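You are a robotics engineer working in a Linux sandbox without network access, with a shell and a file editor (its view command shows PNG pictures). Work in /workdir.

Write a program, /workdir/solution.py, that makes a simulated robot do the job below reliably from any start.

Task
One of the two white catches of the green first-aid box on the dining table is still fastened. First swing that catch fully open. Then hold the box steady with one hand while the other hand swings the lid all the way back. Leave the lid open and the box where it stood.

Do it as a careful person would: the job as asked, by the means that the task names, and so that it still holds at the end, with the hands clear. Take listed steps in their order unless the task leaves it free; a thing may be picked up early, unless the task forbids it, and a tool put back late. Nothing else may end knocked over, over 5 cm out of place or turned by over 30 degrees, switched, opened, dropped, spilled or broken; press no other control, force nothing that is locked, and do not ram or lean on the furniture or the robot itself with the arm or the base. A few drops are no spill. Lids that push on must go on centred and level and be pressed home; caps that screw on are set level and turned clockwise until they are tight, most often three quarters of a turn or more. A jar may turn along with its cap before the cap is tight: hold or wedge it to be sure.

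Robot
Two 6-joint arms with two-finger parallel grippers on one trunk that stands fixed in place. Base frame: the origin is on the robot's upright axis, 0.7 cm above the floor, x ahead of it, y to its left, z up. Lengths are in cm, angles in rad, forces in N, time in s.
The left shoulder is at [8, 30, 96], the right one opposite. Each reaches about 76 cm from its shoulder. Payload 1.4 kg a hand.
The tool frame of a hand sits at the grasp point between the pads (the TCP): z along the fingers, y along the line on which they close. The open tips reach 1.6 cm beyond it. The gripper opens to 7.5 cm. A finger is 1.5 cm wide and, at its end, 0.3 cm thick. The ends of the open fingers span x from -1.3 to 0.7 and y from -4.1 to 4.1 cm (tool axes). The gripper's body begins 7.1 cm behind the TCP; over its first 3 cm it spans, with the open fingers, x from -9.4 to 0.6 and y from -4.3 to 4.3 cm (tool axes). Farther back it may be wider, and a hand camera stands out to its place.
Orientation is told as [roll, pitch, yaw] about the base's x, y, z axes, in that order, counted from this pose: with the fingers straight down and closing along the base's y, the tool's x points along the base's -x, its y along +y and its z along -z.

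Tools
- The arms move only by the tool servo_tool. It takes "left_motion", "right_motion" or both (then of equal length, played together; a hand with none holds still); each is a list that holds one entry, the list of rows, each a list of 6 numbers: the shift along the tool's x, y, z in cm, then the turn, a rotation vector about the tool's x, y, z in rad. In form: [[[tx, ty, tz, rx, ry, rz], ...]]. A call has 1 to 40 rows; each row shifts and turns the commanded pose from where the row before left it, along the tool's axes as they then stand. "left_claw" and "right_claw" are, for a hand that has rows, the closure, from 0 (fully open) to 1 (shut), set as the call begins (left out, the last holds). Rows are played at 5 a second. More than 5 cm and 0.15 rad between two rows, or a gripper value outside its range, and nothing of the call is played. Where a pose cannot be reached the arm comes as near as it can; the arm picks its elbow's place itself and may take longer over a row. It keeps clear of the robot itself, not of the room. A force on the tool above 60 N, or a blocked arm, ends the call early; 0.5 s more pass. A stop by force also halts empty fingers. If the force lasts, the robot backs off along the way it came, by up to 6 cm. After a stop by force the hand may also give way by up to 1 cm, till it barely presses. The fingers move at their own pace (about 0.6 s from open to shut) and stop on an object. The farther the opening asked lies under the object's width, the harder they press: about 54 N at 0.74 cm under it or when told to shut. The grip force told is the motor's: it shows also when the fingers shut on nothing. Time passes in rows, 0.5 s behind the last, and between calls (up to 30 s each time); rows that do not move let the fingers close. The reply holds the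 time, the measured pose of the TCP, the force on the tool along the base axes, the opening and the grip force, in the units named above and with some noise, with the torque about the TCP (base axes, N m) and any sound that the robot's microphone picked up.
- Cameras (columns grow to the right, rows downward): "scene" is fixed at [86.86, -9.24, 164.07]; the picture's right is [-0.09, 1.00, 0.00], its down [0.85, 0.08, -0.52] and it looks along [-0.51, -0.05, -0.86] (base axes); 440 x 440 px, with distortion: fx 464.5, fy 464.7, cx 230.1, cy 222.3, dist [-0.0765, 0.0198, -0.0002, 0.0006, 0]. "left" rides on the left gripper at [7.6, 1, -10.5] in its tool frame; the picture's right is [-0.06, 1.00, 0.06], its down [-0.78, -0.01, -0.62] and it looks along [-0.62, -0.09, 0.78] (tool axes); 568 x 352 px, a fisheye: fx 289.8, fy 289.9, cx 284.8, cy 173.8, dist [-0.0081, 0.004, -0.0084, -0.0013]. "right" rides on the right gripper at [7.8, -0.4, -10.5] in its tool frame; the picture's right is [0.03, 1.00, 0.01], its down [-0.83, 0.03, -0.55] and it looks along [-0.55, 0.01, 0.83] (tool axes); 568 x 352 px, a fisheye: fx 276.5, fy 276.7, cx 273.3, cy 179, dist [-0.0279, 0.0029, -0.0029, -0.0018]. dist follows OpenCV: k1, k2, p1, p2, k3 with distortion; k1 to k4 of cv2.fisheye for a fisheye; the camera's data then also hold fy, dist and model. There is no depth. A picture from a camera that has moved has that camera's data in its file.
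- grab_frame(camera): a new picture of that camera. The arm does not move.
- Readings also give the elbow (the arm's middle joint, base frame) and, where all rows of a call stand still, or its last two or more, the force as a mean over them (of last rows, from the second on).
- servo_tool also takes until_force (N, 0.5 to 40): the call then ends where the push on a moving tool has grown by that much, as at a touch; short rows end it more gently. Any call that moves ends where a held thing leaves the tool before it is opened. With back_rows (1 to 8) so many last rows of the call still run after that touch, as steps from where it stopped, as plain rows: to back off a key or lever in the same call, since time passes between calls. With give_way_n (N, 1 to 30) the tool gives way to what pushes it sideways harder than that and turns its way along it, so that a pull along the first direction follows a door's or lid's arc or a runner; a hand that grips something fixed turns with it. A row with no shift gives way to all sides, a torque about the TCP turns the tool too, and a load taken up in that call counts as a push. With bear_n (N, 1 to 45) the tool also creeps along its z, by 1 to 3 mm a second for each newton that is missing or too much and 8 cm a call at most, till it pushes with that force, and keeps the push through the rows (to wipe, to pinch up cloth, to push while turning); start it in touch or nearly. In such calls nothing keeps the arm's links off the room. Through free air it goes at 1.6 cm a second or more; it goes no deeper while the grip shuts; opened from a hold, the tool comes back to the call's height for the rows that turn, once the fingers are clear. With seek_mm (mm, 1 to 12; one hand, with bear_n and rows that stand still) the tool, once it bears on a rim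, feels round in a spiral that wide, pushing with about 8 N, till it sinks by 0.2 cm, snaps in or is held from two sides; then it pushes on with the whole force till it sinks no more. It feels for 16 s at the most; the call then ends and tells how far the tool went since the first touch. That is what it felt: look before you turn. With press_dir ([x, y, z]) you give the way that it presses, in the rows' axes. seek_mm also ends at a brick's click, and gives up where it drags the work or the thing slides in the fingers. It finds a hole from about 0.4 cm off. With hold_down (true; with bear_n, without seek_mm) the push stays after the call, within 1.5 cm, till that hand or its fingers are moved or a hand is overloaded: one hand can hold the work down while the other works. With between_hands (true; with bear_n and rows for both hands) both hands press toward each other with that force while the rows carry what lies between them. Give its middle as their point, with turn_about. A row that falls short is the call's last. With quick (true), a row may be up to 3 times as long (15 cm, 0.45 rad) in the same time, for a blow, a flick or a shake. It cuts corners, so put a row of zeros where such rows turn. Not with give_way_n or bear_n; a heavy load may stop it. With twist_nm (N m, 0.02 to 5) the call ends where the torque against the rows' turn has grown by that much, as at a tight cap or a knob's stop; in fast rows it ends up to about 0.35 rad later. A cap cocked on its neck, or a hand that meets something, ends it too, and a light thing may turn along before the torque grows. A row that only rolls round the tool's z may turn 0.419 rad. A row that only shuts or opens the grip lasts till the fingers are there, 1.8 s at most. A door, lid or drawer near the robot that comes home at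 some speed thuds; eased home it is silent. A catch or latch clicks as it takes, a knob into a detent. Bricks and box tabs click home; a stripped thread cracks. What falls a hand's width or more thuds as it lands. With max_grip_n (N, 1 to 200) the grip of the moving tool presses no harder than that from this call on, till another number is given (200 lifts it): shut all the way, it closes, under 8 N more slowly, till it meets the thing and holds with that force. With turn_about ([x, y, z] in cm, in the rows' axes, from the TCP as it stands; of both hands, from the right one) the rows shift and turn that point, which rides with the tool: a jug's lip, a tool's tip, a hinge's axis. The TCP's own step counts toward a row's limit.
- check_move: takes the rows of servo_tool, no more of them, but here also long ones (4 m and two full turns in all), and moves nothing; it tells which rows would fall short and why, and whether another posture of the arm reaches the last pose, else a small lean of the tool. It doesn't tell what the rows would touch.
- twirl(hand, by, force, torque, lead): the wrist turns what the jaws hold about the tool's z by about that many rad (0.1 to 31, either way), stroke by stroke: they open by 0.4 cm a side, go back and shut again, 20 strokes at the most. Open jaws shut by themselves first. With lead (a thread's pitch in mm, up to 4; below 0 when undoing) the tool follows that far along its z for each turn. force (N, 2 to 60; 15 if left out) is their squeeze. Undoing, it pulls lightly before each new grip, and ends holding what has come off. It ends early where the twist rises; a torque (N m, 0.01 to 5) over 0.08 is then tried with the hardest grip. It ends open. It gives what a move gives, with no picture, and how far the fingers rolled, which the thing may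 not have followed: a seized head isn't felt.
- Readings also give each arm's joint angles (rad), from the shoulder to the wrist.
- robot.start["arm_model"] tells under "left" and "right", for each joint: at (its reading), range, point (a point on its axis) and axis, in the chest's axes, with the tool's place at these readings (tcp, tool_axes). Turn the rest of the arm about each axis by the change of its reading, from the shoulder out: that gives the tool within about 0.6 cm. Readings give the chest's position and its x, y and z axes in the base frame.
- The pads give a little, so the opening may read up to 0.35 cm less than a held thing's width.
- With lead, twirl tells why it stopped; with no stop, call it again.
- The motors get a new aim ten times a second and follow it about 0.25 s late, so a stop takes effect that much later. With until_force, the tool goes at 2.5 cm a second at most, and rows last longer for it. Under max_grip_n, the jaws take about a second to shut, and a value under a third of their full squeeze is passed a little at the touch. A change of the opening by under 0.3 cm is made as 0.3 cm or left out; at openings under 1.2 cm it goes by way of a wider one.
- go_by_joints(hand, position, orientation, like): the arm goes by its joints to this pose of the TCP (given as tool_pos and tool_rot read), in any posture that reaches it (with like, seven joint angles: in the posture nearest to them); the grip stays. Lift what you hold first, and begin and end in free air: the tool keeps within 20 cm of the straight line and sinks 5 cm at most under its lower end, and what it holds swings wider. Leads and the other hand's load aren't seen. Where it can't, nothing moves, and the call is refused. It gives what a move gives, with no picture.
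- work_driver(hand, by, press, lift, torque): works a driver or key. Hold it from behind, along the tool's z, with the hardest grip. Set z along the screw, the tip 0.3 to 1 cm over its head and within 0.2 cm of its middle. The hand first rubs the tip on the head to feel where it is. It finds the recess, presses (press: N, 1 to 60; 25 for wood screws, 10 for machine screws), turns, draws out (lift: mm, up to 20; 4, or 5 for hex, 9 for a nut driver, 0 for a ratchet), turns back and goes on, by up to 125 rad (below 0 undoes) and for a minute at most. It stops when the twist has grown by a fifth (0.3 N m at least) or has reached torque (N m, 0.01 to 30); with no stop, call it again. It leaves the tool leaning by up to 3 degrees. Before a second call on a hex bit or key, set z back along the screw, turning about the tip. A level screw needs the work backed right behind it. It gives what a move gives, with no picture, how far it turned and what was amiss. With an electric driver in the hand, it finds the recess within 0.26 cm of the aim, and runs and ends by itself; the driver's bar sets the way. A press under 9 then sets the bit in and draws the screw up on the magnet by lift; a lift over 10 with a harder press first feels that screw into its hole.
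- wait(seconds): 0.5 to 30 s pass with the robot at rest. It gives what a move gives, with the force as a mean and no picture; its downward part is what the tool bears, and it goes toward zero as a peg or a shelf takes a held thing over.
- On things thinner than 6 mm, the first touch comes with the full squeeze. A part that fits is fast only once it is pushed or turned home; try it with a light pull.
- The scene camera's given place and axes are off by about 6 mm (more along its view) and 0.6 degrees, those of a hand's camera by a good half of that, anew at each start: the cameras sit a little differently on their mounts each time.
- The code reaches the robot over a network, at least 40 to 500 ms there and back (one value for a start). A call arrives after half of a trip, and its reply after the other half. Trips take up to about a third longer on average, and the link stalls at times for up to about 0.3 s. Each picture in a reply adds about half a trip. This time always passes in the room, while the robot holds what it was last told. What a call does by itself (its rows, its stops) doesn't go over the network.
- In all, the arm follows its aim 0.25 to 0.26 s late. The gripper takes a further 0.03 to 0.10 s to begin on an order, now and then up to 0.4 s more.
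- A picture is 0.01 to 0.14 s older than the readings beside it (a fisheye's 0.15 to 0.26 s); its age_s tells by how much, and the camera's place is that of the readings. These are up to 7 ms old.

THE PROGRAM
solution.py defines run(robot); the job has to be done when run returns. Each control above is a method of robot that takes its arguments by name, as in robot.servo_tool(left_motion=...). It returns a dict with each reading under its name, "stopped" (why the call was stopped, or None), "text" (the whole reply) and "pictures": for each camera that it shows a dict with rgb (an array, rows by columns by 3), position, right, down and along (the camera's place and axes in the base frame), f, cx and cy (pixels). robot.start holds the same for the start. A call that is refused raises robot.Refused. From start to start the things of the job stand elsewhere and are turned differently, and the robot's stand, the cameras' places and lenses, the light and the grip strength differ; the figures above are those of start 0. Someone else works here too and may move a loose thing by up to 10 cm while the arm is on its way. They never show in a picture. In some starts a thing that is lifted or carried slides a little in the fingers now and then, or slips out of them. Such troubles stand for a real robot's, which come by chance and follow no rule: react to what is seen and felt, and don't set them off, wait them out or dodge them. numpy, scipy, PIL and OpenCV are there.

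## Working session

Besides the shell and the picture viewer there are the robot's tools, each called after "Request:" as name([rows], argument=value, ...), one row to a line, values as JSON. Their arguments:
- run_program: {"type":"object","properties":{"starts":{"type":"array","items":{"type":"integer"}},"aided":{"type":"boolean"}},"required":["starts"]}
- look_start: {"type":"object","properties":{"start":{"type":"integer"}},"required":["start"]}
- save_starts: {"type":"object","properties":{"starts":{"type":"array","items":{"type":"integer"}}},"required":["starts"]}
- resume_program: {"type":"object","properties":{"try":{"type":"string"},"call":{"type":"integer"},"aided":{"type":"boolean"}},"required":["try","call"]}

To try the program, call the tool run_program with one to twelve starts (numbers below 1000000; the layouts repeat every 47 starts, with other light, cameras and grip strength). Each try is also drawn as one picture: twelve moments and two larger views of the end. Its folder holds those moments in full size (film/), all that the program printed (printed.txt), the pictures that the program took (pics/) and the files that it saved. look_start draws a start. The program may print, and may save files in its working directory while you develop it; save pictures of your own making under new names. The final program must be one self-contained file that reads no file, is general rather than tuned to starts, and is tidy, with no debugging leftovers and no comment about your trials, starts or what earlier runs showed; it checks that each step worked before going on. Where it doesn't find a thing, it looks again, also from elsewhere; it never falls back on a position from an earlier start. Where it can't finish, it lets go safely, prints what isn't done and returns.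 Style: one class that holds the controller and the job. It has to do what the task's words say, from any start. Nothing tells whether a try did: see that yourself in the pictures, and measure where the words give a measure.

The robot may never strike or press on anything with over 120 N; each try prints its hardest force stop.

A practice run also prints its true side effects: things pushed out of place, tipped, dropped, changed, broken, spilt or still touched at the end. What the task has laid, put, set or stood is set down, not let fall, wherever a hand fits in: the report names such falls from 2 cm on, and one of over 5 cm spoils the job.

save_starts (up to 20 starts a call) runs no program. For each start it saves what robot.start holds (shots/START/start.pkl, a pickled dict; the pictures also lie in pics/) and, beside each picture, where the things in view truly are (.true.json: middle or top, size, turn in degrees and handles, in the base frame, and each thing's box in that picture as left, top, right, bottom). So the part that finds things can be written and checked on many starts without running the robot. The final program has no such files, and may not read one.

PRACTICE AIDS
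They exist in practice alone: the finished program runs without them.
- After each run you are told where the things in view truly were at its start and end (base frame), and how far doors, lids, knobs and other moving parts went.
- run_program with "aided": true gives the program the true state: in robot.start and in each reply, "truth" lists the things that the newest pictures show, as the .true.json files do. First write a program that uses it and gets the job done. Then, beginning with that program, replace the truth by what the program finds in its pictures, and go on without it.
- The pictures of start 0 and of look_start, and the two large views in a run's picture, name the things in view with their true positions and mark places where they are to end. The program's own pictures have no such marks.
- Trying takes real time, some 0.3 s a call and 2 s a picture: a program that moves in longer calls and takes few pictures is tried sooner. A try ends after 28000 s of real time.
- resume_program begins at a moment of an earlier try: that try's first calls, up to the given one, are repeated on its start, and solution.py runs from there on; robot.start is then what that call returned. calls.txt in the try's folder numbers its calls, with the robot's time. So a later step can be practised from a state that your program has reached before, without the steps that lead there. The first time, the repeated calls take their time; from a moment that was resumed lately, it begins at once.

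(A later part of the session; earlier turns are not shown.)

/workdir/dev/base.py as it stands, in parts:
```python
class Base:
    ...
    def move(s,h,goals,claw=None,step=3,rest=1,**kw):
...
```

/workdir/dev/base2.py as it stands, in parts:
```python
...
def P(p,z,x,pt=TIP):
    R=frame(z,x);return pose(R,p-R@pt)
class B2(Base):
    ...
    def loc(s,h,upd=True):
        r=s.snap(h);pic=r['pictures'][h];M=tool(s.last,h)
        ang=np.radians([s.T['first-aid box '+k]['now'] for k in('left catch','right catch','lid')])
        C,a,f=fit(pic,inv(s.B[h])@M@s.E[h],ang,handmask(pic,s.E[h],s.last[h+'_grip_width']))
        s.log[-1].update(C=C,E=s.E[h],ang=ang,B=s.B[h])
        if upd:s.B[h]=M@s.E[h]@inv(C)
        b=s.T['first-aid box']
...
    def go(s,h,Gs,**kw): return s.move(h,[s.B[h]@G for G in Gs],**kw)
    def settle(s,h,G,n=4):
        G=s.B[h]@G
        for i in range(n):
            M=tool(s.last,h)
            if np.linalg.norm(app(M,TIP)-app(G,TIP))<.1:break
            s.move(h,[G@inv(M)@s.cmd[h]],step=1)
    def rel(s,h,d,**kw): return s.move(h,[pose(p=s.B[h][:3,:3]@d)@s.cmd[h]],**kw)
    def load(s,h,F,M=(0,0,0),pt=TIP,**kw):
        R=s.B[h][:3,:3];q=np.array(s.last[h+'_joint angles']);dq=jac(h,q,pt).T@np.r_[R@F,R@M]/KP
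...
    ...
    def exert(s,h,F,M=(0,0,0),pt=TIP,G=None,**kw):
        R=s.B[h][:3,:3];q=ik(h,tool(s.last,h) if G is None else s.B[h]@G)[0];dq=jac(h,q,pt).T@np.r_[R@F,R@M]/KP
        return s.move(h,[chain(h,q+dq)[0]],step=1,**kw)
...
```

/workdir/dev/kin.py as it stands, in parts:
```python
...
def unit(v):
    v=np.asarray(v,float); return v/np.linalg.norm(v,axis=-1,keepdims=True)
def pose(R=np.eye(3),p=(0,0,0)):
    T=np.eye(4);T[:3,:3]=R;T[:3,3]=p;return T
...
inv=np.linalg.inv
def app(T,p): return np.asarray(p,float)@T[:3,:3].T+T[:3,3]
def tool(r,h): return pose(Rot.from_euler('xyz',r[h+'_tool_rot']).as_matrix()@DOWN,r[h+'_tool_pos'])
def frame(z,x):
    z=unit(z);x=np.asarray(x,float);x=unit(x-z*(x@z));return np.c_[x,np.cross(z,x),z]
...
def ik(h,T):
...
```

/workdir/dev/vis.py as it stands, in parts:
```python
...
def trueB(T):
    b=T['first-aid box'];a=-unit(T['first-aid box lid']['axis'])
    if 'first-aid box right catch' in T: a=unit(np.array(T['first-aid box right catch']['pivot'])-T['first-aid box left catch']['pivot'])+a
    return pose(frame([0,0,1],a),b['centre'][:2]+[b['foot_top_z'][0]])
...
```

```bash
cd /workdir; cat dev/base.py dev/base2.py dev/e7.py dev/e5.py; cat shots/0/pics/000_scene.true.json | head -c 3000
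```

```text
class Base:
    def __init__(s,robot):
        s.r=robot;s.last=robot.start;s.cmd={h:tool(s.last,h) for h in('left','right')};s.log=[];s.mlog=[];s.T={}
        s.note(s.last)
    def note(s,r):
        for t in r.get('truth',[]) or []: s.T[t['name']]=t
    def boxT(s):
        b=s.T['first-aid box'];a=-unit(s.T['first-aid box lid']['axis'])
        return pose(frame([0,0,1],a),b['centre'][:2]+[b['foot_top_z'][0]])
    def rows(s,h,goals,step=3,turn=.12):
        out=[];A=s.cmd[h]
        for G in goals:
            w=Rot.from_matrix(A[:3,:3].T@G[:3,:3]).as_rotvec();d=G[:3,3]-A[:3,3]
            n=int(max(1,np.ceil(np.linalg.norm(d)/step),np.ceil(np.linalg.norm(w)/turn)));P=A
            for i in range(1,n+1):
                Q=pose(A[:3,:3]@rv(w*i/n),A[:3,3]+d*i/n);D=inv(P)@Q
                out.append(D[:3,3].tolist()+Rot.from_matrix(D[:3,:3]).as_rotvec().tolist());P=Q
            A=G
        return out
    def move(s,h,goals,claw=None,step=3,rest=1,**kw):
        rows=s.rows(h,goals,step)+[[0.]*6]*rest
        if claw is not None: kw[h+'_claw']=claw
        for i in range(0,len(rows),40):
            s.last=s.r.servo_tool(**{h+'_motion':[rows[i:i+40]]},**kw)
        if goals: s.cmd[h]=goals[-1]
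        s.mlog.append((h,s.cmd[h],{k:v for k,v in s.last.items() if k!='pictures'}));pickle.dump(s.mlog,open('mlog.pkl','wb'))
        s.report(h)
        return s.last
    def report(s,h):
        r=s.last;M=tool(r,h);C=s.cmd[h];s.note(r)
        print(h,'t',r['clock'],'err',np.round(M[:3,3]-C[:3,3],2),np.round(Rot.from_matrix(M[:3,:3]@C[:3,:3].T).as_rotvec(),3),'dq',np.round(r[h+'_joint angles']-ik(h,C)[0],3),'F',r[h+'_wrist_force'],'w',r[h+'_grip_width'],r[h+'_gripper_force'],r['stopped'])
    def snap(s,c):
        r=s.r.grab_frame(camera=c);s.note(r)
        s.log.append(dict(cam=c,pic=dict(r['pictures'][c]),read={k:v for k,v in r.items() if k!='pictures'},last={k:v for k,v in s.last.items() if k!='pictures'},T=dict(s.T)))
        pickle.dump(s.log,open('log.pkl','wb'))
        return r
np.set_printoptions(precision=2,suppress=True,linewidth=200)
TIP=np.array([.1,0,1.6])
def P(p,z,x,pt=TIP):
    R=frame(z,x);return pose(R,p-R@pt)
class B2(Base):
    def __init__(s,robot):
        super().__init__(robot);s.E={};s.B={};s.ang=np.array([0,np.pi/2,0.])
        for h in s.cmd:
            pic=s.last['pictures'][h];s.E[h]=handeye(pic,inv(tool(s.last,h))@camT(pic));s.B[h]=s.boxT()
        s.B0=s.boxT()
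    def report(s,h):
        r=s.last;Bi=inv(s.B[h]);s.note(r)
        print(h[0],'t',r['clock'],'tip',app(Bi@tool(r,h),TIP),'cmd',app(Bi@s.cmd[h],TIP),'F',Bi[:3,:3]@r[h+'_wrist_force'],'w',r[h+'_grip_width'],r[h+'_gripper_force'],r['stopped'],[(k,v) for k,v in r.items() if 'sound' in k or 'heard' in k])
    def loc(s,h,upd=True):
        r=s.snap(h);pic=r['pictures'][h];M=tool(s.last,h)
        ang=np.radians([s.T['first-aid box '+k]['now'] for k in('left catch','right catch','lid')])
        C,a,f=fit(pic,inv(s.B[h])@M@s.E[h],ang,handmask(pic,s.E[h],s.last[h+'_grip_width']))
        s.log[-1].update(C=C,E=s.E[h],ang=ang,B=s.B[h])
        if upd:s.B[h]=M@s.E[h]@inv(C)
        b=s.T['first-aid box']
        print('   LOC',len(s.log)-1,h,f['n'],round(f['good'],2),'tip',app(C@inv(s.E[h]),TIP),'z',(C@inv(s.E[h]))[:3,2],'ang',np.degrees(ang),'box',app(inv(s.B0),b['centre']),b['yaw'],b['tilt'])
    def go(s,h,Gs,**kw): return s.move(h,[s.B[h]@G for G in Gs],**kw)
    def settle(s,h,G,n=4):
        G=s.B[h]@G
        for i in range(n):
            M=tool(s.last,h)
            if np.linalg.norm(app(M,TIP)-app(G,TIP))<.1:break
            s.move(h,[G@inv(M)@s.cmd[h]],step=1)
    def rel(s,h,d,**kw): return s.move(h,[pose(p=s.B[h][:3,:3]@d)@s.cmd[h]],**kw)
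    def load(s,h,F,M=(0,0,0),pt=TIP,**kw):
        R=s.B[h][:3,:3];q=np.array(s.last[h+'_joint angles']);dq=jac(h,q,pt).T@np.r_[R@F,R@M]/KP
        r=s.move(h,[chain(h,ik(h,s.cmd[h])[0]+dq)[0]],step=1,**kw);print('      M',R.T@r[h+'_moment'],'z',R.T@tool(r,h)[:3,2],[l for l in r['text'].split('\n') if not l.startswith(('left','right','chest','clock'))])
    def wrench(s,h,pt=TIP):
        j=[0,1,3,4,5,6];q=np.array(s.last[h+'_joint angles']);w=np.linalg.solve(jac(h,q,pt)[:,j].T,((ik(h,s.cmd[h])[0]-q)*KP)[j]);R=s.B[h][:3,:3]
        return np.r_[R.T@w[:3],R.T@w[3:]]
    def exert(s,h,F,M=(0,0,0),pt=TIP,G=None,**kw):
        R=s.B[h][:3,:3];q=ik(h,tool(s.last,h) if G is None else s.B[h]@G)[0];dq=jac(h,q,pt).T@np.r_[R@F,R@M]/KP
        return s.move(h,[chain(h,q+dq)[0]],step=1,**kw)
    def report(s,h):
        r=s.last;Bi=inv(s.B[h]);s.note(r)
        print(h[0],'t',r['clock'],'tip',app(Bi@tool(r,h),TIP),'W',s.wrench(h),'w',r[h+'_grip_width'],r[h+'_gripper_force'],r['stopped'] or '',*[l for l in r['text'].split('\n') if not l.startswith(('left','right','chest','clock'))])
def resumed(robot,run):
    s=B2.__new__(B2);Base.__init__(s,robot);t=robot.start['clock'];s.E={};s.B={}
    for h,C,r in pickle.load(open(f'/workdir/runs/{run}/mlog.pkl','rb')):
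        if r['clock']<=t+.3:s.cmd[h]=C
    L=pickle.load(open(f'/workdir/runs/{run}/log.pkl','rb'));s.B0=trueB(L[0]['T'])
    for l in L:
        if l['last']['clock']<=t+.3 and 'E' in l: s.E[l['cam']]=l['E'];s.B[l['cam']]=tool(l['last'],l['cam'])@l['E']@inv(l['C']);s.T=dict(l['T'])
    return s
def run(robot):
    s=resumed(robot,'008_start0');h='right';g='left';z=[0,0.8,-1];x=[0,-1,0]
    G=inv(s.B[h])@tool(s.last,h);H=inv(s.B[g])@tool(s.last,g)
    for f in range(10,42,4):
        s.exert(g,[0,f-2,-35],G=H)
        s.exert(h,[0,-f,-.2*f],G=catT(np.radians(2.5))@inv(s.B[h])@tool(s.last,h));print('   read',s.B[h][:3,:3].T@s.last[h+'_wrist_force'],s.B[h][:3,:3].T@s.last[h+'_moment'])
        s.loc(h,False)
        if s.T['first-aid box left catch']['now']>8: break
    else: return
    s.exert(g,[0,0,-35],G=H)
    s.exert(h,[0,0,0]);s.move(h,[],claw=1,rest=4,max_grip_n=12);s.loc(h,False);a0=s.T['first-aid box left catch']['now']
    p=app(catT(np.radians(a0)),[0,-9.6,8.8])
    for a in[30,45,60,75,90,100]:
        if a<a0:continue
        q=app(catT(np.radians(a)),[0,-9.6,8.8]);s.rel(h,q-p,step=.4);p=q;s.loc(h,False)
def run(robot):
    s=B2(robot)
    g='left';z=[.3,-.4,-1]
    x=[-1,-.3,0];G=P([-7,5,12],z,x);print(ik(g,s.B[g]@G))
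    s.go(g,[G],claw=1);s.loc(g)
    s.settle(g,P([-7,5,8.8],z,x),2);s.rel(g,[0,0,-.6],step=.5);s.load(g,[0,3,-25])
    h='right';z=[0,0.35,-1];x=[0,-1,0]
    s.go(h,[P([-8,-9,13],z,x)],claw=.3);s.loc(h)
    s.settle(h,P([-8,-9.3,9.7],z,x),2);s.loc(h)
    s.settle(h,P([-8,-9.3,7.8],z,x));s.loc(h)
    s.move(h,[],claw=1,rest=6);s.loc(h,False)
    for i in range(14):
        if i<8: s.load(h,[0,0,0],[.15,0,0])
        else: s.load(h,[0,-2,0])
        s.loc(h,False)
        if s.T['first-aid box left catch']['now']>8: break
    else: return
    p=app(catT(np.radians(s.T['first-aid box left catch']['now'])),[0,-9.3,8.5])
    for a in[30,45,60,75,90,100]:
        q=app(catT(np.radians(a)),[0,-9.3,8.5]);s.rel(h,q-p,step=.4);p=q;s.loc(h,False)
    s.move(h,[],claw=.3,rest=4)
    s.go(h,[P([-8,-13,12],z,x)]);s.loc(h)
    s.load(g,[0,-3,25]);s.rel(g,[0,0,4],step=1);s.rel(g,[0,12,5])
    if s.T['first-aid box left catch']['now']<50: return
    z=[0,.35,-1];x=[0,-1,0]
    s.go(h,[P([0,-10,12],z,x)],claw=.15);s.loc(h)
    s.settle(h,P([0,-9.6,9],z,x),2);s.loc(h)
    s.settle(h,P([0,-9.7,7.1],z,x));s.loc(h)
    s.move(h,[],claw=1,rest=6,max_grip_n=15);s.loc(h,False)
    p=np.array([0,-9.4,7.7])
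    for a in [2,4,7,12,20]:
        q=app(lidT(np.radians(a)),[0,-9.4,7.7]);s.rel(h,q-p,step=.4);p=q;s.loc(h,False)
    s.snap('scene')
    s.move(h,[],claw=.2,rest=4);s.loc(h,False);s.snap('left')
{"time_s": 0.0, "things": [{"name": "first-aid box left catch", "centre": [39.4, -18.5, 81.8], "handles": [[39.1, -19.1, 83.1]], "moves": "turns", "axis": [0.94, -0.35, 0.0], "pivot": [39.4, -18.5, 79.0], "now": 0.0, "shut_open": [0.0, 90.0], "box": [197, 221, 212, 240]}, {"name": "first-aid box", "centre": [50.0, -12.9, 77.8], "size": [25.0, 17.0, 7.0], "yaw": -21.0, "tilt": 0, "foot_top_z": [74.3, 81.3], "box": [161, 253, 291, 366]}, {"name": "first-aid box lid", "centre": [50.0, -13.0, 82.0], "handles": [[46.7, -21.7, 82.0]], "moves": "turns", "axis": [-0.94, 0.35, 0.0], "pivot": [53.1, -4.8, 81.5], "now": -0.0, "shut_open": [0.0, 100.0], "box": [157, 215, 292, 358]}, {"name": "first-aid box right catch", "centre": [53.4, -26.7, 79.0], "handles": [[52.9, -27.9, 78.3]], "moves": "turns", "axis": [0.94, -0.35, 0.0], "pivot": [54.4, -24.1, 79.0], "now": 90.0, "shut_open": [0.0, 90.0], "box": [145, 287, 169, 308]}, {"name": "saline bottle", "centre": [42.8, -14.5, 77.6], "size": [2.6, 2.4, 5.8], "yaw": -21.0, "tilt": 0, "foot_top_z": [74.7, 80.5]}, {"name": "saline bottle", "centre": [39.7, -13.3, 77.6], "size": [2.6, 2.4, 5.8], "yaw": -21.0, "tilt": 0, "foot_top_z": [74.7, 80.5]}, {"name": "bandage roll", "centre": [47.4, -7.3, 77.2], "corners": [[45.6, -7.3, 79.2], [47.7, -8.9, 78.6], [49.1, -7.0, 76.8], [47.3, -5.4, 76.8]], "top_z": 79.7}, {"name": "bandage roll", "centre": [43.1, -5.6, 77.2], "corners": [[42.4, -7.1, 78.6], [44.6, -6.6, 76.8], [44.2, -4.2, 76.8], [41.7, -4.6, 79.2]], "top_z": 79.7}, {"name": "plaster pack", "centre": [56.7, -12.2, 75.9], "size": [9.2, 6.6,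 2.4], "yaw": -18.0, "tilt": 0, "foot_top_z": [74.7, 77.1]}, {"name": "right charger bay spring contact", "centre": [43.3, 61.0, 83.5], "moves": "slides", "axis": [-0.74, -0.67, 0.0], "now": -0.0, "shut_open": [0.0, 0.3]}, {"name": "battery charger", "centre": [42.8, 64.6, 82.8], "size": [11.0, 12.0, 3.0], "yaw": -48.0, "tilt": 0, "foot_top_z": [81.3, 84.3]}, {"name": "draughts piece", "centre": [78.4, -29.6, 75.9], "size": [3.0, 3.0, 0.9], "yaw": 125.0, "tilt": 0, "foot_top_z": [75.5, 76.4], "box": [110, 426, 128, 444]}, {"name": "draughts piece", "centre": [79.0, -24.4, 75.9], "size": [3.0, 3.0, 0.9], "yaw": 125.0, "tilt": 0, "foot_top_z": [75.5, 76.4], "box": [139, 432, 156, 451]}, {"name": "apple", "centre": [76.7, 9.7, 78.9], "size": [6.7, 6.8, 5.9], "yaw": 137.0, "tilt": 0, "foot_top_z": [75.9, 81.8], "box": [326, 422, 369, 456]}]}
```

```bash
cd /workdir; cat > dev/t6.py <<'E'
exec(open('/workdir/dev/kin.py').read())
import sys
np.set_printoptions(precision=3,suppress=True,linewidth=200)
for run in sys.argv[1:]:
    print(run)
    for h,C,r in pickle.load(open(f'/workdir/runs/{run}/mlog.pkl','rb')):
        M=tool(r,h);d=C[:3,3]-M[:3,3];w=Rot.from_matrix(C[:3,:3]@M[:3,:3].T).as_rotvec()
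        if np.linalg.norm(d)>2: print(h[0],r['clock'],d,round(np.linalg.norm(d),2),round(np.linalg.norm(w),3),ik(h,C)[0]-r[h+'_joint angles'],r[h+'_wrist_force'],r[h+'_moment'],r['stopped'] or '')
E
python3 dev/t6.py 006_start0 008_start0 009_start0 010_start0 | cut -c1-220; grep LOC runs/008_start0/printed.txt | cut -c1-170;  grep LOC runs/009_start0/printed.txt | cut -c1-170
```

```text
006_start0
l 10.8 [-2.066  2.755 -5.522] 6.51 0.173 [-0.     0.074 -0.     0.044  0.043  0.073 -0.022] [1.8, -1.2, 9.1] [0.1, 0.02, -0.02] 
l 12.9 [-4.226  5.583 -9.328] 11.66 0.329 [ 0.002  0.137 -0.     0.073  0.095  0.142 -0.037] [0.1, -0.4, 21.1] [-0.06, -0.06, 0.07] 
l 15.3 [ -6.114  10.058 -12.097] 16.88 0.511 [-0.013  0.19  -0.     0.106  0.158  0.255 -0.065] [0.5, -3.5, 28.6] [-0.25, -0.07, -0.03] 
r 29.3 [-1.633 -1.948 -0.712] 2.64 0.105 [-0.011  0.015  0.     0.021  0.051  0.06  -0.019] [1.1, 2.9, 1.6] [0.09, -0.02, 0.0] 
r 31.1 [-2.394 -2.827 -0.75 ] 3.78 0.151 [-0.018  0.018  0.     0.027  0.079  0.085 -0.025] [2.9, 4.2, 1.8] [0.15, 0.02, -0.03] 
r 32.9 [-3.167 -3.705 -0.712] 4.93 0.199 [-0.024  0.022  0.     0.033  0.107  0.112 -0.032] [1.5, 5.7, 3.1] [0.2, 0.03, -0.04] 
r 34.7 [-3.918 -4.53  -0.648] 6.02 0.243 [-0.03   0.025  0.     0.037  0.137  0.137 -0.041] [3.0, 7.5, 1.0] [0.19, 0.05, -0.03] 
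r 36.5 [-4.642 -5.301 -0.491] 7.06 0.286 [-0.036  0.028  0.     0.046  0.165  0.159 -0.048] [2.4, 9.4, 2.4] [0.25, -0.07, -0.03] 
r 38.4 [-5.048 -5.688 -0.341] 7.61 0.311 [-0.039  0.031  0.     0.05   0.179  0.17  -0.057] [5.5, 10.0, 4.5] [0.29, -0.1, -0.03] 
r 40.4 [-5.433 -5.967 -0.121] 8.07 0.341 [-0.039  0.04   0.     0.046  0.197  0.187 -0.054] [6.8, 12.6, 4.4] [0.2, -0.08, 0.0] 
r 42.2 [-5.721 -6.338  0.164] 8.54 0.36 [-0.043  0.041  0.     0.052  0.206  0.195 -0.061] [3.2, 11.3, 4.5] [0.32, -0.25, -0.06] 
r 44.0 [-6.273 -6.928  0.471] 9.36 0.398 [-0.05   0.044  0.     0.056  0.23   0.216 -0.068] [8.4, 13.7, 6.3] [0.34, -0.23, -0.1] 
008_start0
l 12.8 [ -5.777   9.546 -11.159] 15.78 0.492 [-0.013  0.173 -0.     0.095  0.163  0.253 -0.061] [-1.2, -1.2, 26.2] [-0.34, -0.01, -0.1] 
l 14.7 [ -6.917  12.835 -13.303] 19.74 0.613 [-0.029  0.215 -0.     0.132  0.172  0.342 -0.084] [-1.3, -5.2, 33.6] [-0.41, -0.06, -0.03] 
r 35.0 [-1.692 -2.13  -1.184] 2.97 0.123 [-0.019  0.005  0.     0.015  0.066  0.083  0.001] [3.6, 4.2, 0.4] [0.12, 0.01, 0.01] 
r 36.8 [-2.252 -2.856 -1.501] 3.93 0.164 [-0.026  0.006  0.     0.02   0.084  0.112  0.001] [4.4, 7.4, 1.7] [0.21, -0.06, 0.09] 
r 38.6 [-2.919 -3.556 -1.786] 4.94 0.205 [-0.032  0.007  0.     0.025  0.107  0.142 -0.   ] [1.6, 8.9, 0.4] [0.22, -0.07, 0.01] 
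r 40.4 [-3.624 -4.299 -2.069] 5.99 0.248 [-0.04   0.01   0.     0.029  0.132  0.167 -0.003] [3.9, 8.5, 0.9] [0.3, -0.15, 0.12] 
r 42.2 [-4.326 -4.962 -2.319] 6.98 0.29 [-0.046  0.011  0.     0.034  0.153  0.198 -0.001] [5.4, 12.0, 1.7] [0.35, -0.07, 0.08] 
r 44.0 [-4.955 -5.638 -2.474] 7.9 0.329 [-0.05   0.014  0.     0.037  0.173  0.226 -0.   ] [5.3, 12.1, 2.0] [0.36, 0.05, 0.09] 
r 45.8 [-5.57  -6.113 -2.659] 8.69 0.367 [-0.052  0.018  0.     0.04   0.189  0.255  0.002] [8.5, 13.8, 2.9] [0.51, 0.11, 0.24] 
r 47.6 [-6.057 -6.445 -2.736] 9.26 0.388 [-0.055  0.022  0.     0.048  0.189  0.272  0.007] [9.0, 14.5, 2.6] [0.5, 0.12, 0.25] 
r 49.5 [-6.79  -7.081 -2.6  ] 10.15 0.424 [-0.064  0.023  0.     0.052  0.206  0.303  0.004] [7.7, 13.7, 3.6] [0.59, 0.14, 0.28] 
r 51.3 [-7.439 -7.622 -2.342] 10.9 0.459 [-0.069  0.027 -0.     0.055  0.216  0.333  0.008] [8.4, 16.9, 3.7] [0.56, 0.17, 0.32] 
r 53.4 [-8.265 -8.371 -1.924] 11.92 0.499 [-0.077  0.022 -0.     0.067  0.23   0.371  0.007] [10.6, 19.0, 3.8] [0.56, 0.09, 0.29] 
009_start0
r 36.1 [-1.686 -2.238 -1.243] 3.07 0.113 [-0.03   0.     0.     0.026  0.052  0.072 -0.004] [5.6, 5.5, 1.3] [-0.25, 0.09, 0.02] 
r 37.8 [-1.616 -2.306 -1.253] 3.08 0.121 [-0.029  0.001  0.     0.018  0.065  0.08  -0.008] [6.4, 6.4, 0.6] [-0.19, 0.18, 0.02] 
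r 39.4 [-1.573 -2.342 -1.28 ] 3.1 0.122 [-0.034 -0.     0.     0.018  0.066  0.078 -0.008] [6.1, 8.1, 0.7] [-0.21, 0.25, 0.01] 
r 41.1 [-1.527 -2.396 -1.317] 3.13 0.121 [-0.04  -0.002 -0.     0.019  0.062  0.075 -0.009] [4.6, 11.3, 0.6] [-0.23, 0.17, -0.05] 
r 42.7 [-1.431 -2.43  -1.353] 3.13 0.121 [-0.041 -0.    -0.     0.015  0.069  0.078 -0.015] [6.2, 10.7, -0.1] [-0.17, 0.33, -0.01] 
r 44.3 [-1.194 -2.352 -1.419] 3.0 0.114 [-0.044  0.004 -0.     0.014  0.06   0.071 -0.017] [5.6, 10.2, 0.1] [-0.14, 0.32, -0.11] 
r 46.0 [-1.07  -2.273 -1.436] 2.89 0.117 [-0.04   0.003 -0.     0.013  0.056  0.079 -0.014] [3.6, 11.3, 0.1] [-0.11, 0.3, -0.17] 
r 47.6 [-1.017 -2.312 -1.493] 2.93 0.108 [-0.047  0.005 -0.     0.018  0.047  0.071 -0.02 ] [5.3, 11.2, 0.1] [-0.17, 0.31, -0.09] 
r 49.2 [-0.869 -2.22  -1.561] 2.85 0.105 [-0.046  0.01  -0.     0.016  0.042  0.069 -0.021] [7.0, 10.6, 0.7] [-0.21, 0.41, -0.27] 
010_start0
l 36.3 [ -6.628  13.906 -13.448] 20.45 0.643 [-0.043  0.224 -0.     0.125  0.185  0.373 -0.094] [-4.3, -3.2, 33.9] [-0.66, 0.06, -0.19] 
r 37.9 [-3.409 -3.746 -2.293] 5.56 0.211 [-0.042  0.009  0.     0.043  0.095  0.136 -0.004] [5.9, 10.8, 3.1] [-0.24, 0.08, 0.01] 
l 40.4 [ -6.745  17.13  -15.211] 23.88 0.794 [-0.056  0.25  -0.     0.124  0.253  0.509 -0.135] [-4.5, 2.0, 2.2] [-0.06, -0.01, -0.02] stopped in row 4 (left hand): the arm was blocked; the commanded pose is now the meas
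r 41.8 [-4.763 -4.901 -3.133] 7.52 0.29 [-0.057  0.016  0.     0.059  0.128  0.182  0.005] [-1.0, 3.2, 4.4] [-0.13, 0.08, 0.0] 
l 43.8 [ -6.486  18.602 -14.834] 24.66 0.802 [-0.085  0.24  -0.     0.16   0.219  0.522 -0.13 ] [-2.3, -0.8, 4.5] [-0.17, 0.05, 0.05] 
r 45.4 [-6.194 -6.204 -3.699] 9.52 0.37 [-0.073  0.023 -0.     0.068  0.169  0.24  -0.002] [1.1, 5.1, 5.3] [-0.06, -0.01, -0.03] 
l 47.4 [ -6.217  20.475 -14.568] 25.89 0.857 [-0.107  0.242 -0.     0.166  0.233  0.579 -0.131] [-1.4, -4.5, 6.4] [-0.23, 0.06, 0.0] 
r 49.0 [-7.652 -7.45  -4.187] 11.47 0.441 [-0.09   0.029 -0.     0.086  0.192  0.292 -0.004] [1.2, 8.3, 7.8] [-0.14, -0.05, 0.03] 
l 51.0 [ -6.174  22.13  -14.216] 27.02 0.906 [-0.129  0.243 -0.     0.177  0.242  0.629 -0.131] [-5.7, -4.6, 7.5] [-0.22, 0.04, 0.02] 
r 52.6 [-9.273 -8.351 -4.473] 13.26 0.52 [-0.096  0.03  -0.     0.108  0.208  0.356  0.016] [1.0, 10.5, 9.3] [0.08, -0.2, 0.02] 
l 54.6 [ -6.264  23.628 -13.761] 28.05 0.954 [-0.144  0.238 -0.     0.195  0.244  0.681 -0.135] [-6.8, -5.6, 9.3] [-0.25, 0.12, 0.03] 
r 56.2 [-10.679  -9.326  -4.47 ] 14.87 0.594 [-0.105  0.042 -0.     0.109  0.243  0.419  0.013] [2.4, 10.4, 12.7] [0.31, -0.26, 0.02] 
l 58.1 [ -6.64   24.984 -13.257] 29.05 1.0 [-0.16   0.231 -0.     0.219  0.242  0.727 -0.135] [-6.9, -6.2, 10.1] [-0.07, -0.05, 0.08] 
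r 59.7 [-11.266  -7.748  -4.253] 14.32 0.56 [-0.078  0.059 -0.     0.134  0.178  0.401  0.023] [0.8, 4.0, 21.0] [0.64, -0.49, 0.12] 
l 61.8 [-6.717 17.53  -6.497] 19.87 0.718 [-0.109  0.157 -0.     0.18   0.158  0.524 -0.062] [0.3, -0.1, 1.4] [-0.04, -0.05, 0.03] 
r 64.1 [-4.912 -2.999  1.155] 5.87 0.205 [-0.064 -0.031 -0.     0.052  0.102  0.146  0.027] [-1.7, -0.2, 0.5] [-0.11, -0.25, -0.1] 
   LOC 0 left 177 0.9 tip [-7.01  5.08 11.93] z [ 0.27 -0.31 -0.91] ang [ 0. 90. -0.] box [0.  0.  3.5] -21.0 0
   LOC 1 right 267 0.94 tip [ -7.84 -10.22  12.15] z [ 0.01  0.62 -0.78] ang [ 0. 90. -0.] box [0.  0.  3.5] -21.0 0
   LOC 2 right 242 0.9 tip [ -8.42 -10.37   8.51] z [-0.01  0.63 -0.78] ang [ 0. 90. -0.] box [0.  0.  3.5] -21.0 0
   LOC 3 right 230 0.9 tip [-7.57 -9.68  8.12] z [ 0.01  0.63 -0.78] ang [ 0. 90. -0.] box [0.  0.  3.5] -21.0 0
   LOC 4 right 208 0.89 tip [-8.03 -9.66  8.1 ] z [ 0.    0.63 -0.78] ang [ 0. 90. -0.] box [0.09 0.03 3.5 ] -20.0 0
   LOC 5 right 208 0.89 tip [-8.03 -9.66  8.1 ] z [ 0.    0.63 -0.78] ang [ 0. 90. -0.] box [0.06 0.13 3.5 ] -20.0 0
   LOC 6 right 208 0.89 tip [-8.03 -9.66  8.1 ] z [ 0.    0.63 -0.78] ang [ 0. 90. -0.] box [0.06 0.13 3.5 ] -20.0 0
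   LOC 7 right 208 0.89 tip [-8.03 -9.66  8.1 ] z [ 0.    0.63 -0.78] ang [ 0. 90. -0.] box [0.06 0.13 3.5 ] -20.0 0
   LOC 8 right 208 0.89 tip [-8.03 -9.67  8.1 ] z [ 0.    0.63 -0.78] ang [ 0.1 90.  -0. ] box [0.06 0.13 3.5 ] -20.0 0
   LOC 9 right 208 0.89 tip [-8.03 -9.67  8.1 ] z [ 0.    0.63 -0.78] ang [ 0.1 90.  -0. ] box [0.09 0.03 3.5 ] -20.0 0
   LOC 10 right 208 0.89 tip [-8.03 -9.66  8.1 ] z [ 0.    0.63 -0.78] ang [ 0.1 90.  -0. ] box [0.09 0.03 3.5 ] -20.0 0
   LOC 11 right 208 0.89 tip [-8.03 -9.67  8.1 ] z [ 0.    0.63 -0.78] ang [ 0.1 90.  -0. ] box [0.09 0.03 3.5 ] -20.0 0
   LOC 12 right 208 0.89 tip [-8.03 -9.68  8.1 ] z [ 0.    0.63 -0.78] ang [ 0.1 90.  -0. ] box [ 0.13 -0.06  3.5 ] -20.0 0
   LOC 13 right 212 0.9 tip [-8.03 -9.68  8.1 ] z [ 0.    0.62 -0.78] ang [ 0.1 90.  -0. ] box [ 0.17 -0.47  3.5 ] -21.0 0
   LOC 14 right 210 0.9 tip [-8.05 -9.69  8.09] z [-0.    0.61 -0.8 ] ang [ 0.1 90.  -0. ] box [ 0.14 -1.23  3.5 ] -21.0 0
   LOC 15 right 208 0.9 tip [-8.04 -9.72  8.09] z [-0.    0.59 -0.81] ang [ 0.2 90.  -0. ] box [ 0.14 -2.08  3.5 ] -22.0 0
   LOC 16 right 204 0.9 tip [-8.03 -9.76  8.09] z [-0.01  0.56 -0.83] ang [ 0.2 90.  -0. ] box [ 0.14 -3.25  3.5 ] -22.0 0
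   LOC 17 right 199 0.91 tip [-8.02 -9.83  8.11] z [-0.02  0.52 -0.85] ang [ 0.3 90.  -0. ] box [ 0.14 -4.11  3.5 ] -22.0 0
   LOC 0 right 213 0.88 tip [-8.03 -9.66  8.09] z [ 0.    0.65 -0.76] ang [ 0.2 90.  -0. ] box [0.06 0.13 3.5 ] -20.0 0
   LOC 1 right 214 0.87 tip [-8.03 -9.58  8.06] z [ 0.01  0.69 -0.72] ang [ 0.2 90.  -0. ] box [0.09 0.03 3.5 ] -20.0 0
   LOC 2 right 212 0.83 tip [-8.02 -9.55  8.06] z [ 0.01  0.73 -0.69] ang [ 0.2 90.  -0. ] box [0.09 0.03 3.5 ] -20.0 0
   LOC 3 right 204 0.74 tip [-8.03 -9.53  8.06] z [ 0.01  0.76 -0.65] ang [ 0.2 90.  -0. ] box [0.09 0.03 3.5 ] -20.0 0
   LOC 4 right 190 0.73 tip [-8.03 -9.42  8.03] z [ 0.01  0.79 -0.62] ang [ 0.2 90.  -0. ] box [0.09 0.03 3.5 ] -20.0 0
   LOC 5 right 242 0.57 tip [-8.03 -9.84  8.08] z [ 0.01  0.83 -0.55] ang [ 0.2 90.  -0. ] box [ 0.07 -0.19  3.5 ] -21.0 0
   LOC 6 right 242 0.62 tip [-8.05 -9.34  8.02] z [ 0.01  0.84 -0.54] ang [ 0.2 90.  -0. ] box [ 0.05 -0.41  3.5 ] -21.0 0
   LOC 7 right 170 0.79 tip [-8.04 -9.43  8.05] z [ 0.01  0.86 -0.5 ] ang [ 0.2 90.  -0. ] box [-0.05 -0.44  3.5 ] -21.0 0
   LOC 8 right 160 0.83 tip [-8.03 -9.38  8.05] z [ 0.01  0.89 -0.46] ang [ 0.3 90.  -0. ] box [ 0.02 -0.63  3.5 ] -21.0 0
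```

View /workdir/start0/pics/000_scene.png

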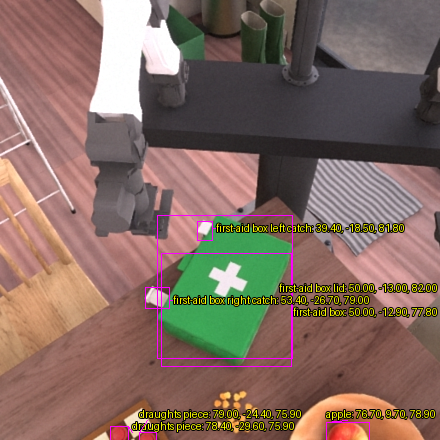

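```bash
cd /workdir; cat > dev/t7.py <<'E'
exec(open('/workdir/dev/kin.py').read());exec(open('/workdir/dev/vis.py').read())
np.set_printoptions(precision=2,suppress=True,linewidth=200)
for h,C,r in pickle.load(open(f'/workdir/runs/008_start0/mlog.pkl','rb'))[-5:]:
    print([ (t['name'],t.get('now'),t['centre']) for t in r.get('truth',[]) if 'first' in t['name']][:2])
for n in range(40):
    T={t['name']:t for t in json.load(open(f'/workdir/shots/{n}/pics/000_scene.true.json'))['things']}
    B=trueB(T);out=[]
    for p in([-8,-9,8.5],[0,-9.5,7.5],[8,-11,4.7]):
      for h in('left','right'):
        w=app(B,p);e=unit(np.r_[w[:2]-[6,30 if h=='left' else -30],0]);ok=[]
        for a in range(-40,91,5):
            z=e*np.sin(np.radians(a))+[0,0,-np.cos(np.radians(a))];R=frame(z,np.cross(np.cross([0,0,1],e),z))
            q,D=ik(h,pose(R,w-R@[.1,0,1.6]))
            if D<50.5 and abs(q[4])<1.5: ok.append(a)
        out.append((min(ok) if ok else 99,int(np.degrees(np.arctan2(e@B[:3,0],-e@B[:3,1])))))
    print(n,B[:3,3],int(np.degrees(np.arctan2(-B[1,1],-B[0,1]))),out)
E
python3 dev/t7.py
```

```text
[('first-aid box left catch', 0.1, [39.3, -18.9, 81.8]), ('first-aid box', None, [50.0, -13.4, 77.8])]
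[('first-aid box left catch', 0.1, [39.1, -19.6, 81.8]), ('first-aid box', None, [49.7, -14.1, 77.8])]
[('first-aid box left catch', 0.2, [38.7, -20.3, 81.8]), ('first-aid box', None, [49.4, -14.9, 77.8])]
[('first-aid box left catch', 0.2, [38.3, -21.2, 81.8]), ('first-aid box', None, [49.1, -15.9, 77.8])]
[('first-aid box left catch', 0.3, [37.9, -22.0, 81.8]), ('first-aid box', None, [48.7, -16.8, 77.8])]
0 [ 50.  -12.9  74.3] -110 [(30, 54), (-20, 129), (45, 58), (-10, 121), (65, 60), (5, 115)]
1 [50.6  0.1 74. ] 92 [(25, -114), (45, -55), (5, -117), (30, -50), (-15, -121), (20, -44)]
2 [50.1 -0.8 74.8] 82 [(30, -106), (45, -47), (10, -108), (30, -42), (-10, -109), (20, -35)]
3 [45.8  2.1 75.1] 158 [(-15, 175), (20, -107), (-10, 163), (5, -109), (-10, 152), (-15, -111)]
4 [49.4 11.1 75.2] 101 [(10, -111), (60, -55), (-5, -114), (45, -50), (-25, -117), (30, -44)]
5 [46.7 -2.1 75.1] 68 [(30, -96), (35, -35), (10, -96), (25, -28), (-10, -95), (20, -20)]
6 [54.8  9.7 74.3] -124 [(-5, 92), (15, 169), (15, 91), (20, 161), (30, 90), (20, 152)]
7 [47.6  2.2 75.7] 58 [(30, -83), (40, -24), (10, -81), (35, -17), (-5, -77), (35, -9)]
8 [54.7  4.8 75. ] -5 [(45, -25), (40, 30), (40, -18), (50, 35), (40, -11), (65, 40)]
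9 [ 56.8 -12.2  74.7] -44 [(70, -2), (15, 50), (75, 3), (30, 55), (99, 9), (45, 58)]
10 [51.2 -2.2 75.9] -26 [(45, -14), (15, 45), (45, -7), (30, 50), (45, 0), (45, 53)]
11 [54.  -1.7 75.5] -117 [(15, 72), (-5, 150), (30, 74), (5, 141), (50, 75), (15, 133)]
12 [59.   1.3 75.4] -37 [(50, 1), (30, 57), (55, 7), (45, 60), (65, 14), (65, 62)]
13 [54.9 -1.5 74.5] 91 [(35, -113), (50, -58), (15, -116), (35, -53), (0, -119), (25, -47)]
14 [47.2  2.2 74.6] -55 [(25, 10), (0, 83), (30, 18), (15, 83), (35, 24), (30, 83)]
15 [47.  10.  75.7] 77 [(15, -91), (55, -34), (0, -91), (45, -28), (-20, -89), (40, -21)]
16 [48.4  6.7 74.4] 28 [(30, -54), (40, 3), (20, -48), (45, 10), (10, -41), (50, 16)]
17 [57.2 -2.3 74.1] 156 [(10, 178), (30, -116), (15, 169), (15, -120), (15, 160), (0, -123)]
18 [57.9 -5.3 74.9] 78 [(50, -102), (55, -50), (30, -104), (40, -45), (15, -104), (30, -39)]
19 [51.2 10.7 75.1] 61 [(30, -76), (60, -23), (15, -73), (55, -16), (-5, -68), (55, -10)]
20 [53.3  2.5 74.6] -19 [(45, -16), (25, 41), (40, -9), (40, 46), (40, -1), (55, 50)]
21 [54.7 10.2 74.6] -47 [(30, 14), (25, 77), (35, 21), (40, 78), (45, 27), (60, 78)]
22 [52.9  8.2 74.4] 90 [(25, -103), (65, -49), (5, -105), (45, -44), (-15, -106), (35, -38)]
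23 [54.3  2.6 74.1] -48 [(35, 9), (15, 71), (40, 16), (30, 73), (50, 22), (50, 74)]
24 [51.  10.2 74.7] -174 [(-15, 154), (30, -132), (-10, 144), (15, -137), (0, 134), (0, -143)]
25 [53.   6.6 74.5] -36 [(35, 1), (20, 63), (35, 8), (40, 66), (40, 15), (55, 67)]
26 [53.8 -4.9 74.4] 40 [(55, -71), (45, -18), (35, -68), (40, -10), (20, -63), (40, -3)]
27 [ 59.5 -11.8  75. ] -149 [(25, 105), (5, 175), (45, 103), (5, 165), (65, 100), (5, 155)]
28 [57.4 -4.2 74.8] -46 [(55, 5), (20, 61), (60, 11), (35, 64), (70, 17), (50, 66)]
29 [54.3 -7.  74.7] -63 [(45, 16), (5, 78), (55, 22), (20, 79), (70, 28), (35, 79)]
30 [56.1 -5.4 75.9] -147 [(15, 106), (5, -177), (30, 103), (5, 172), (45, 100), (0, 162)]
31 [43.8 -0.4 74.9] -118 [(-5, 65), (-15, 161), (15, 68), (-10, 150), (30, 70), (-10, 140)]
32 [51.5 13.7 75.8] -1 [(30, -22), (45, 34), (25, -15), (55, 39), (25, -7), (85, 43)]
33 [50.6  4.6 74.3] -5 [(40, -27), (30, 31), (30, -20), (40, 37), (30, -13), (55, 41)]
34 [47.7 10.1 74.3] -33 [(20, -1), (15, 66), (20, 6), (35, 68), (25, 14), (50, 70)]
35 [52.  -6.9 75.9] 112 [(25, -139), (35, -78), (15, -146), (15, -75), (0, -153), (0, -71)]
36 [56.4  2.8 74.5] 126 [(20, -142), (50, -85), (10, -149), (35, -84), (-5, -158), (15, -81)]
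37 [45.6  5.4 74.9] -43 [(20, 1), (5, 73), (25, 9), (20, 75), (30, 17), (35, 76)]
38 [ 55.4 -10.7  74.9] 58 [(60, -89), (45, -38), (40, -89), (35, -31), (20, -87), (25, -24)]
39 [43.9  5.8 74.7] -67 [(10, 21), (-10, 103), (15, 29), (10, 100), (30, 35), (25, 97)]
```

```bash
cd /workdir/dev; cat e6.py | head -12; cat > e8.py <<'E'
def st(s):
    b=s.T['first-aid box']
    print('      ang',[s.T['first-aid box '+k]['now'] for k in('left catch','right catch','lid')],'box',app(inv(s.B0),b['centre']),b['yaw'],b['tilt'])
    return s.T['first-aid box left catch']['now']
def run(robot):
    s=B2(robot)
    g='left';z=[.1,-.3,-1]
    x=[-1,-.3,0];G=P([-6,5,12],z,x);print(ik(g,s.B[g]@G))
    s.go(g,[G],claw=1);s.loc(g)
    s.settle(g,P([-6,5,8.8],z,x),2);s.rel(g,[0,0,-.6],step=.5);s.exert(g,[0,0,-15]);s.exert(g,[0,0,-30]);st(s)
    h='right';z=[0,0,-1];x=[-1,0,0]
    s.go(h,[P([-8,-9,13],z,x)],claw=.45);s.loc(h)
    s.settle(h,P([-8,-9,9.5],z,x),2);s.loc(h)
    s.settle(h,P([-8,-9,8.4],z,x),2);s.loc(h);s.exert(h,[0,0,-3])
    s.move(h,[],claw=1,rest=6);s.loc(h,False)
    for m in np.arange(.2,2.05,.15):
        s.exert(h,[0,-6,-3],[m,0,0]);print('   z',s.B[h][:3,:3].T@tool(s.last,h)[:3,2],'read',s.B[h][:3,:3].T@s.last[h+'_wrist_force'],s.B[h][:3,:3].T@s.last[h+'_moment'])
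        if st(s)>8 or s.last[h+'_grip_width']<1: break
    s.loc(h,False)
    if st(s)>8:
        for i in range(8):
            s.exert(h,[0,0,0],[.15,0,0])
            if st(s)>60:break
    s.exert(h,[0,0,0]);s.move(h,[],claw=.3,rest=6);st(s)
E
cat kin.py vis.py base.py base2.py e8.py > ../solution.py
```

```text
def run(robot):
    s=B2(robot)
    g='left';z=[.3,-.4,-1]
    x=[-1,-.3,0];G=P([-7,5,12],z,x);print(ik(g,s.B[g]@G))
    s.go(g,[G],claw=1);s.loc(g)
    s.settle(g,P([-7,5,8.8],z,x),2);s.rel(g,[0,0,-.8],step=.5);s.exert(g,[0,3,-30]);s.exert(g,[0,6,-35])
    h='right';z=[0,0.8,-1];x=[0,-1,0]
    s.go(h,[P([-8,-10,12],z,x)],claw=.3);s.loc(h)
    s.settle(h,P([-8,-10.5,8.7],z,x),2);s.loc(h)
    s.settle(h,P([-8,-9.7,8.],z,x),3);s.loc(h)
    s.move(h,[],claw=1,rest=6);s.exert(h,[0,0,0]);s.loc(h,False)
    for i in range(1,14):
```

Request:
run_program(starts=[0], aided=true)

```text
start 0: the program ran to its end; ended at 33 s after 22 calls; force stops 0; side effects: first aid was pushed out of place; first aid lid is still touched; picture: runs/011_start0/film.png
truly, at the start (base frame, cm): first-aid box left catch middle [39.4, -18.5, 81.8], turned to 0.0 degrees (shut 0.0, open 90.0); first-aid box middle [50.0, -12.9, 77.8], turned -21.0 degrees; first-aid box lid middle [50.0, -13.0, 82.0], turned to -0.0 degrees (shut 0.0, open 100.0); first-aid box right catch middle [53.4, -26.7, 79.0], turned to 90.0 degrees (shut 0.0, open 90.0); saline bottle middle [42.8, -14.5, 77.6], turned -21.0 degrees; saline bottle middle [39.7, -13.3, 77.6], turned -21.0 degrees; bandage roll middle [47.4, -7.3, 77.2]; bandage roll middle [43.1, -5.6, 77.2]; plaster pack middle [56.7, -12.2, 75.9], turned -18.0 degrees; right charger bay spring contact middle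 [43.3, 61.0, 83.5], slid to -0.0 (shut 0.0, open 0.3); battery charger middle [42.8, 64.6, 82.8], turned -48.0 degrees; draughts piece middle [78.4, -29.6, 75.9], turned 125.0 degrees; draughts piece middle [79.0, -24.4, 75.9], turned 125.0 degrees; apple middle [76.7, 9.7, 78.9], turned 137.0 degrees
truly, at the end (base frame, cm): first-aid box left catch middle [35.9, -2.8, 81.8], turned to 0.0 degrees (shut 0.0, open 90.0); first-aid box middle [46.4, 2.8, 77.8], turned -20.0 degrees; first-aid box lid middle [46.4, 2.7, 82.0], turned to -0.0 degrees (shut 0.0, open 100.0); saline bottle middle [36.1, 2.3, 77.6], turned -20.0 degrees; saline bottle middle [39.2, 1.2, 77.6], turned -20.0 degrees; saline bottle middle [42.3, 0.0, 77.6], turned -20.0 degrees; first-aid box right catch middle [50.0, -10.9, 79.0], turned to 90.0 degrees (shut 0.0, open 90.0); apple middle [76.7, 9.7, 78.9], turned 137.0 degrees; fruit bowl middle [80.8, 11.0, 77.9], turned 77.0 degrees; apple middle [81.8, 15.3, 78.8], turned 77.0 degrees; lemon middle [84.1, 8.1, 78.5], turned -163.0 degrees; draughts piece middle [79.0, -24.4, 75.9], turned 125.0 degrees; draughts piece middle [78.4, -29.6, 75.9], turned 125.0 degrees
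truly, parts that move: first-aid box left catch turns from 0 (shut) to 90 (open) degrees: 0 at the start, 0 to 0 on the way, 0 at the end; first-aid box lid turns from 0 (shut) to 100 (open) degrees: -0 at the start, -0 to -0 on the way, -0 at the end; first-aid box right catch turns from 0 (shut) to 90 (open) degrees: 90 at the start, 90 to 90 on the way, 90 at the end; right charger bay spring contact slides from 0 (shut) to 3 (open) mm: -0 at the start, -0 to -0 on the way, -0 at the end
 0.24,  1.45,  1.31,  0.56]), np.float64(53.344888760479584))
l t 3.6 tip [-7.54  7.8  12.52] W [ 820.98 -153.81  258.73   58.33  200.46  -68.15] w 0.0 38.0 
   LOC 0 left 190 0.99 tip [-7.47  8.06 12.18] z [ 0.1  -0.22 -0.97] ang [ 0. 90. -0.] box [0.  0.  3.5] -21.0 0
l t 5.2 tip [-7.39  7.44 11.24] W [1080.94 -193.64  293.54   69.27  265.37  -83.86] w 0.0 37.8 
l t 6.6 tip [-7.01  6.49 10.04] W [1125.44 -209.15  267.1    73.17  274.87  -94.68] w 0.0 37.4 
l t 8.0 tip [-7.12  6.55  8.5 ] W [ 892.98 -167.24  176.3    55.48  218.02  -75.44] w 0.0 38.0 
l t 11.3 tip [-12.1   13.84   8.47] W [661.99 -86.65  96.63  25.33 166.98 -31.41] w 0.0 37.9 
l t 14.3 tip [-17.27  21.08   8.5 ] W [262.1  -28.41   5.34   5.6   66.67  -2.16] w 0.0 38.0 
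      ang [0.0, 90.0, -0.0] box [-8.85 13.46  3.5 ] -20.0 0
r t 16.1 tip [-8.12 -8.83 13.18] W [ 4.71  2.14  0.48 -0.64  1.16  0.1 ] w 4.1 0.0 
   LOC 1 right 197 0.1 tip [-6.1  -8.61 12.67] z [ 0.05 -0.04 -1.  ] ang [ 0. 90. -0.] box [-8.85 13.46  3.5 ] -20.0 0
r t 18.3 tip [-7.8  -9.02  9.64] W [-2.9  -3.73 -2.86  0.98 -0.73 -0.07] w 4.1 0.0 
r t 19.5 tip [-8.21 -9.16  9.04] W [-0.17 -1.29  0.3   0.32 -0.09  0.03] w 4.1 0.0 
   LOC 2 right 119 0.1 tip [-8.48 -9.11  8.37] z [-0.01 -0.02 -1.  ] ang [ 0. 90. -0.] box [-8.85 13.46  3.5 ] -20.0 0
r t 21.1 tip [-8.06 -9.04  8.32] W [-2.45 -2.56  0.52  0.67 -0.72 -0.08] w 4.1 0.0 
r t 22.3 tip [-7.98 -8.99  8.43] W [-3.08 -2.84 -0.11  0.74 -0.86 -0.13] w 4.1 0.0 
   LOC 3 right 122 0.11 tip [-7.89 -8.73  8.18] z [-0.  0. -1.] ang [ 0. 90. -0.] box [-8.85 13.46  3.5 ] -20.0 0
r t 23.9 tip [-7.88 -8.77  8.08] W [-1.23 -1.14 -2.94  0.3  -0.32 -0.06] w 4.1 0.0 
r t 26.2 tip [-7.9  -8.79  8.04] W [ 0.08 -0.49 -2.77  0.14  0.03 -0.03] w 0.0 30.8 
   LOC 4 right 104 0.13 tip [-7.   -7.46  8.1 ] z [ 0.04 -0.04 -1.  ] ang [ 0. 90. -0.] box [-8.85 13.46  3.5 ] -20.0 0
r t 28.4 tip [ -8.73 -11.7    7.55] W [ 0.72 -0.54 -0.98 -0.06  0.19 -0.04] w 0.0 30.9 
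   z [-0.03 -0.11 -0.99] read [0.18 0.83 1.67] [ 0.04 -0.03 -0.05]
      ang [0.0, 90.0, -0.0] box [-8.85 13.46  3.5 ] -20.0 0
   LOC 5 right 84 0.15 tip [ -8.71 -11.41   7.62] z [-0.03 -0.1  -0.99] ang [ 0. 90. -0.] box [-8.85 13.46  3.5 ] -20.0 0
      ang [0.0, 90.0, -0.0] box [-8.85 13.46  3.5 ] -20.0 0
r t 30.0 tip [ -8.77 -11.6    7.53] W [-0.29 -1.34 -0.2   0.27 -0.1  -0.03] w 0.0 31.8 
r t 32.4 tip [ -8.75 -11.61   7.53] W [-0.57 -0.93 -0.23  0.2  -0.15 -0.02] w 5.3 0.0 
      ang [0.0, 90.0, -0.0] box [-8.85 13.46  3.5 ] -20.0 0
```

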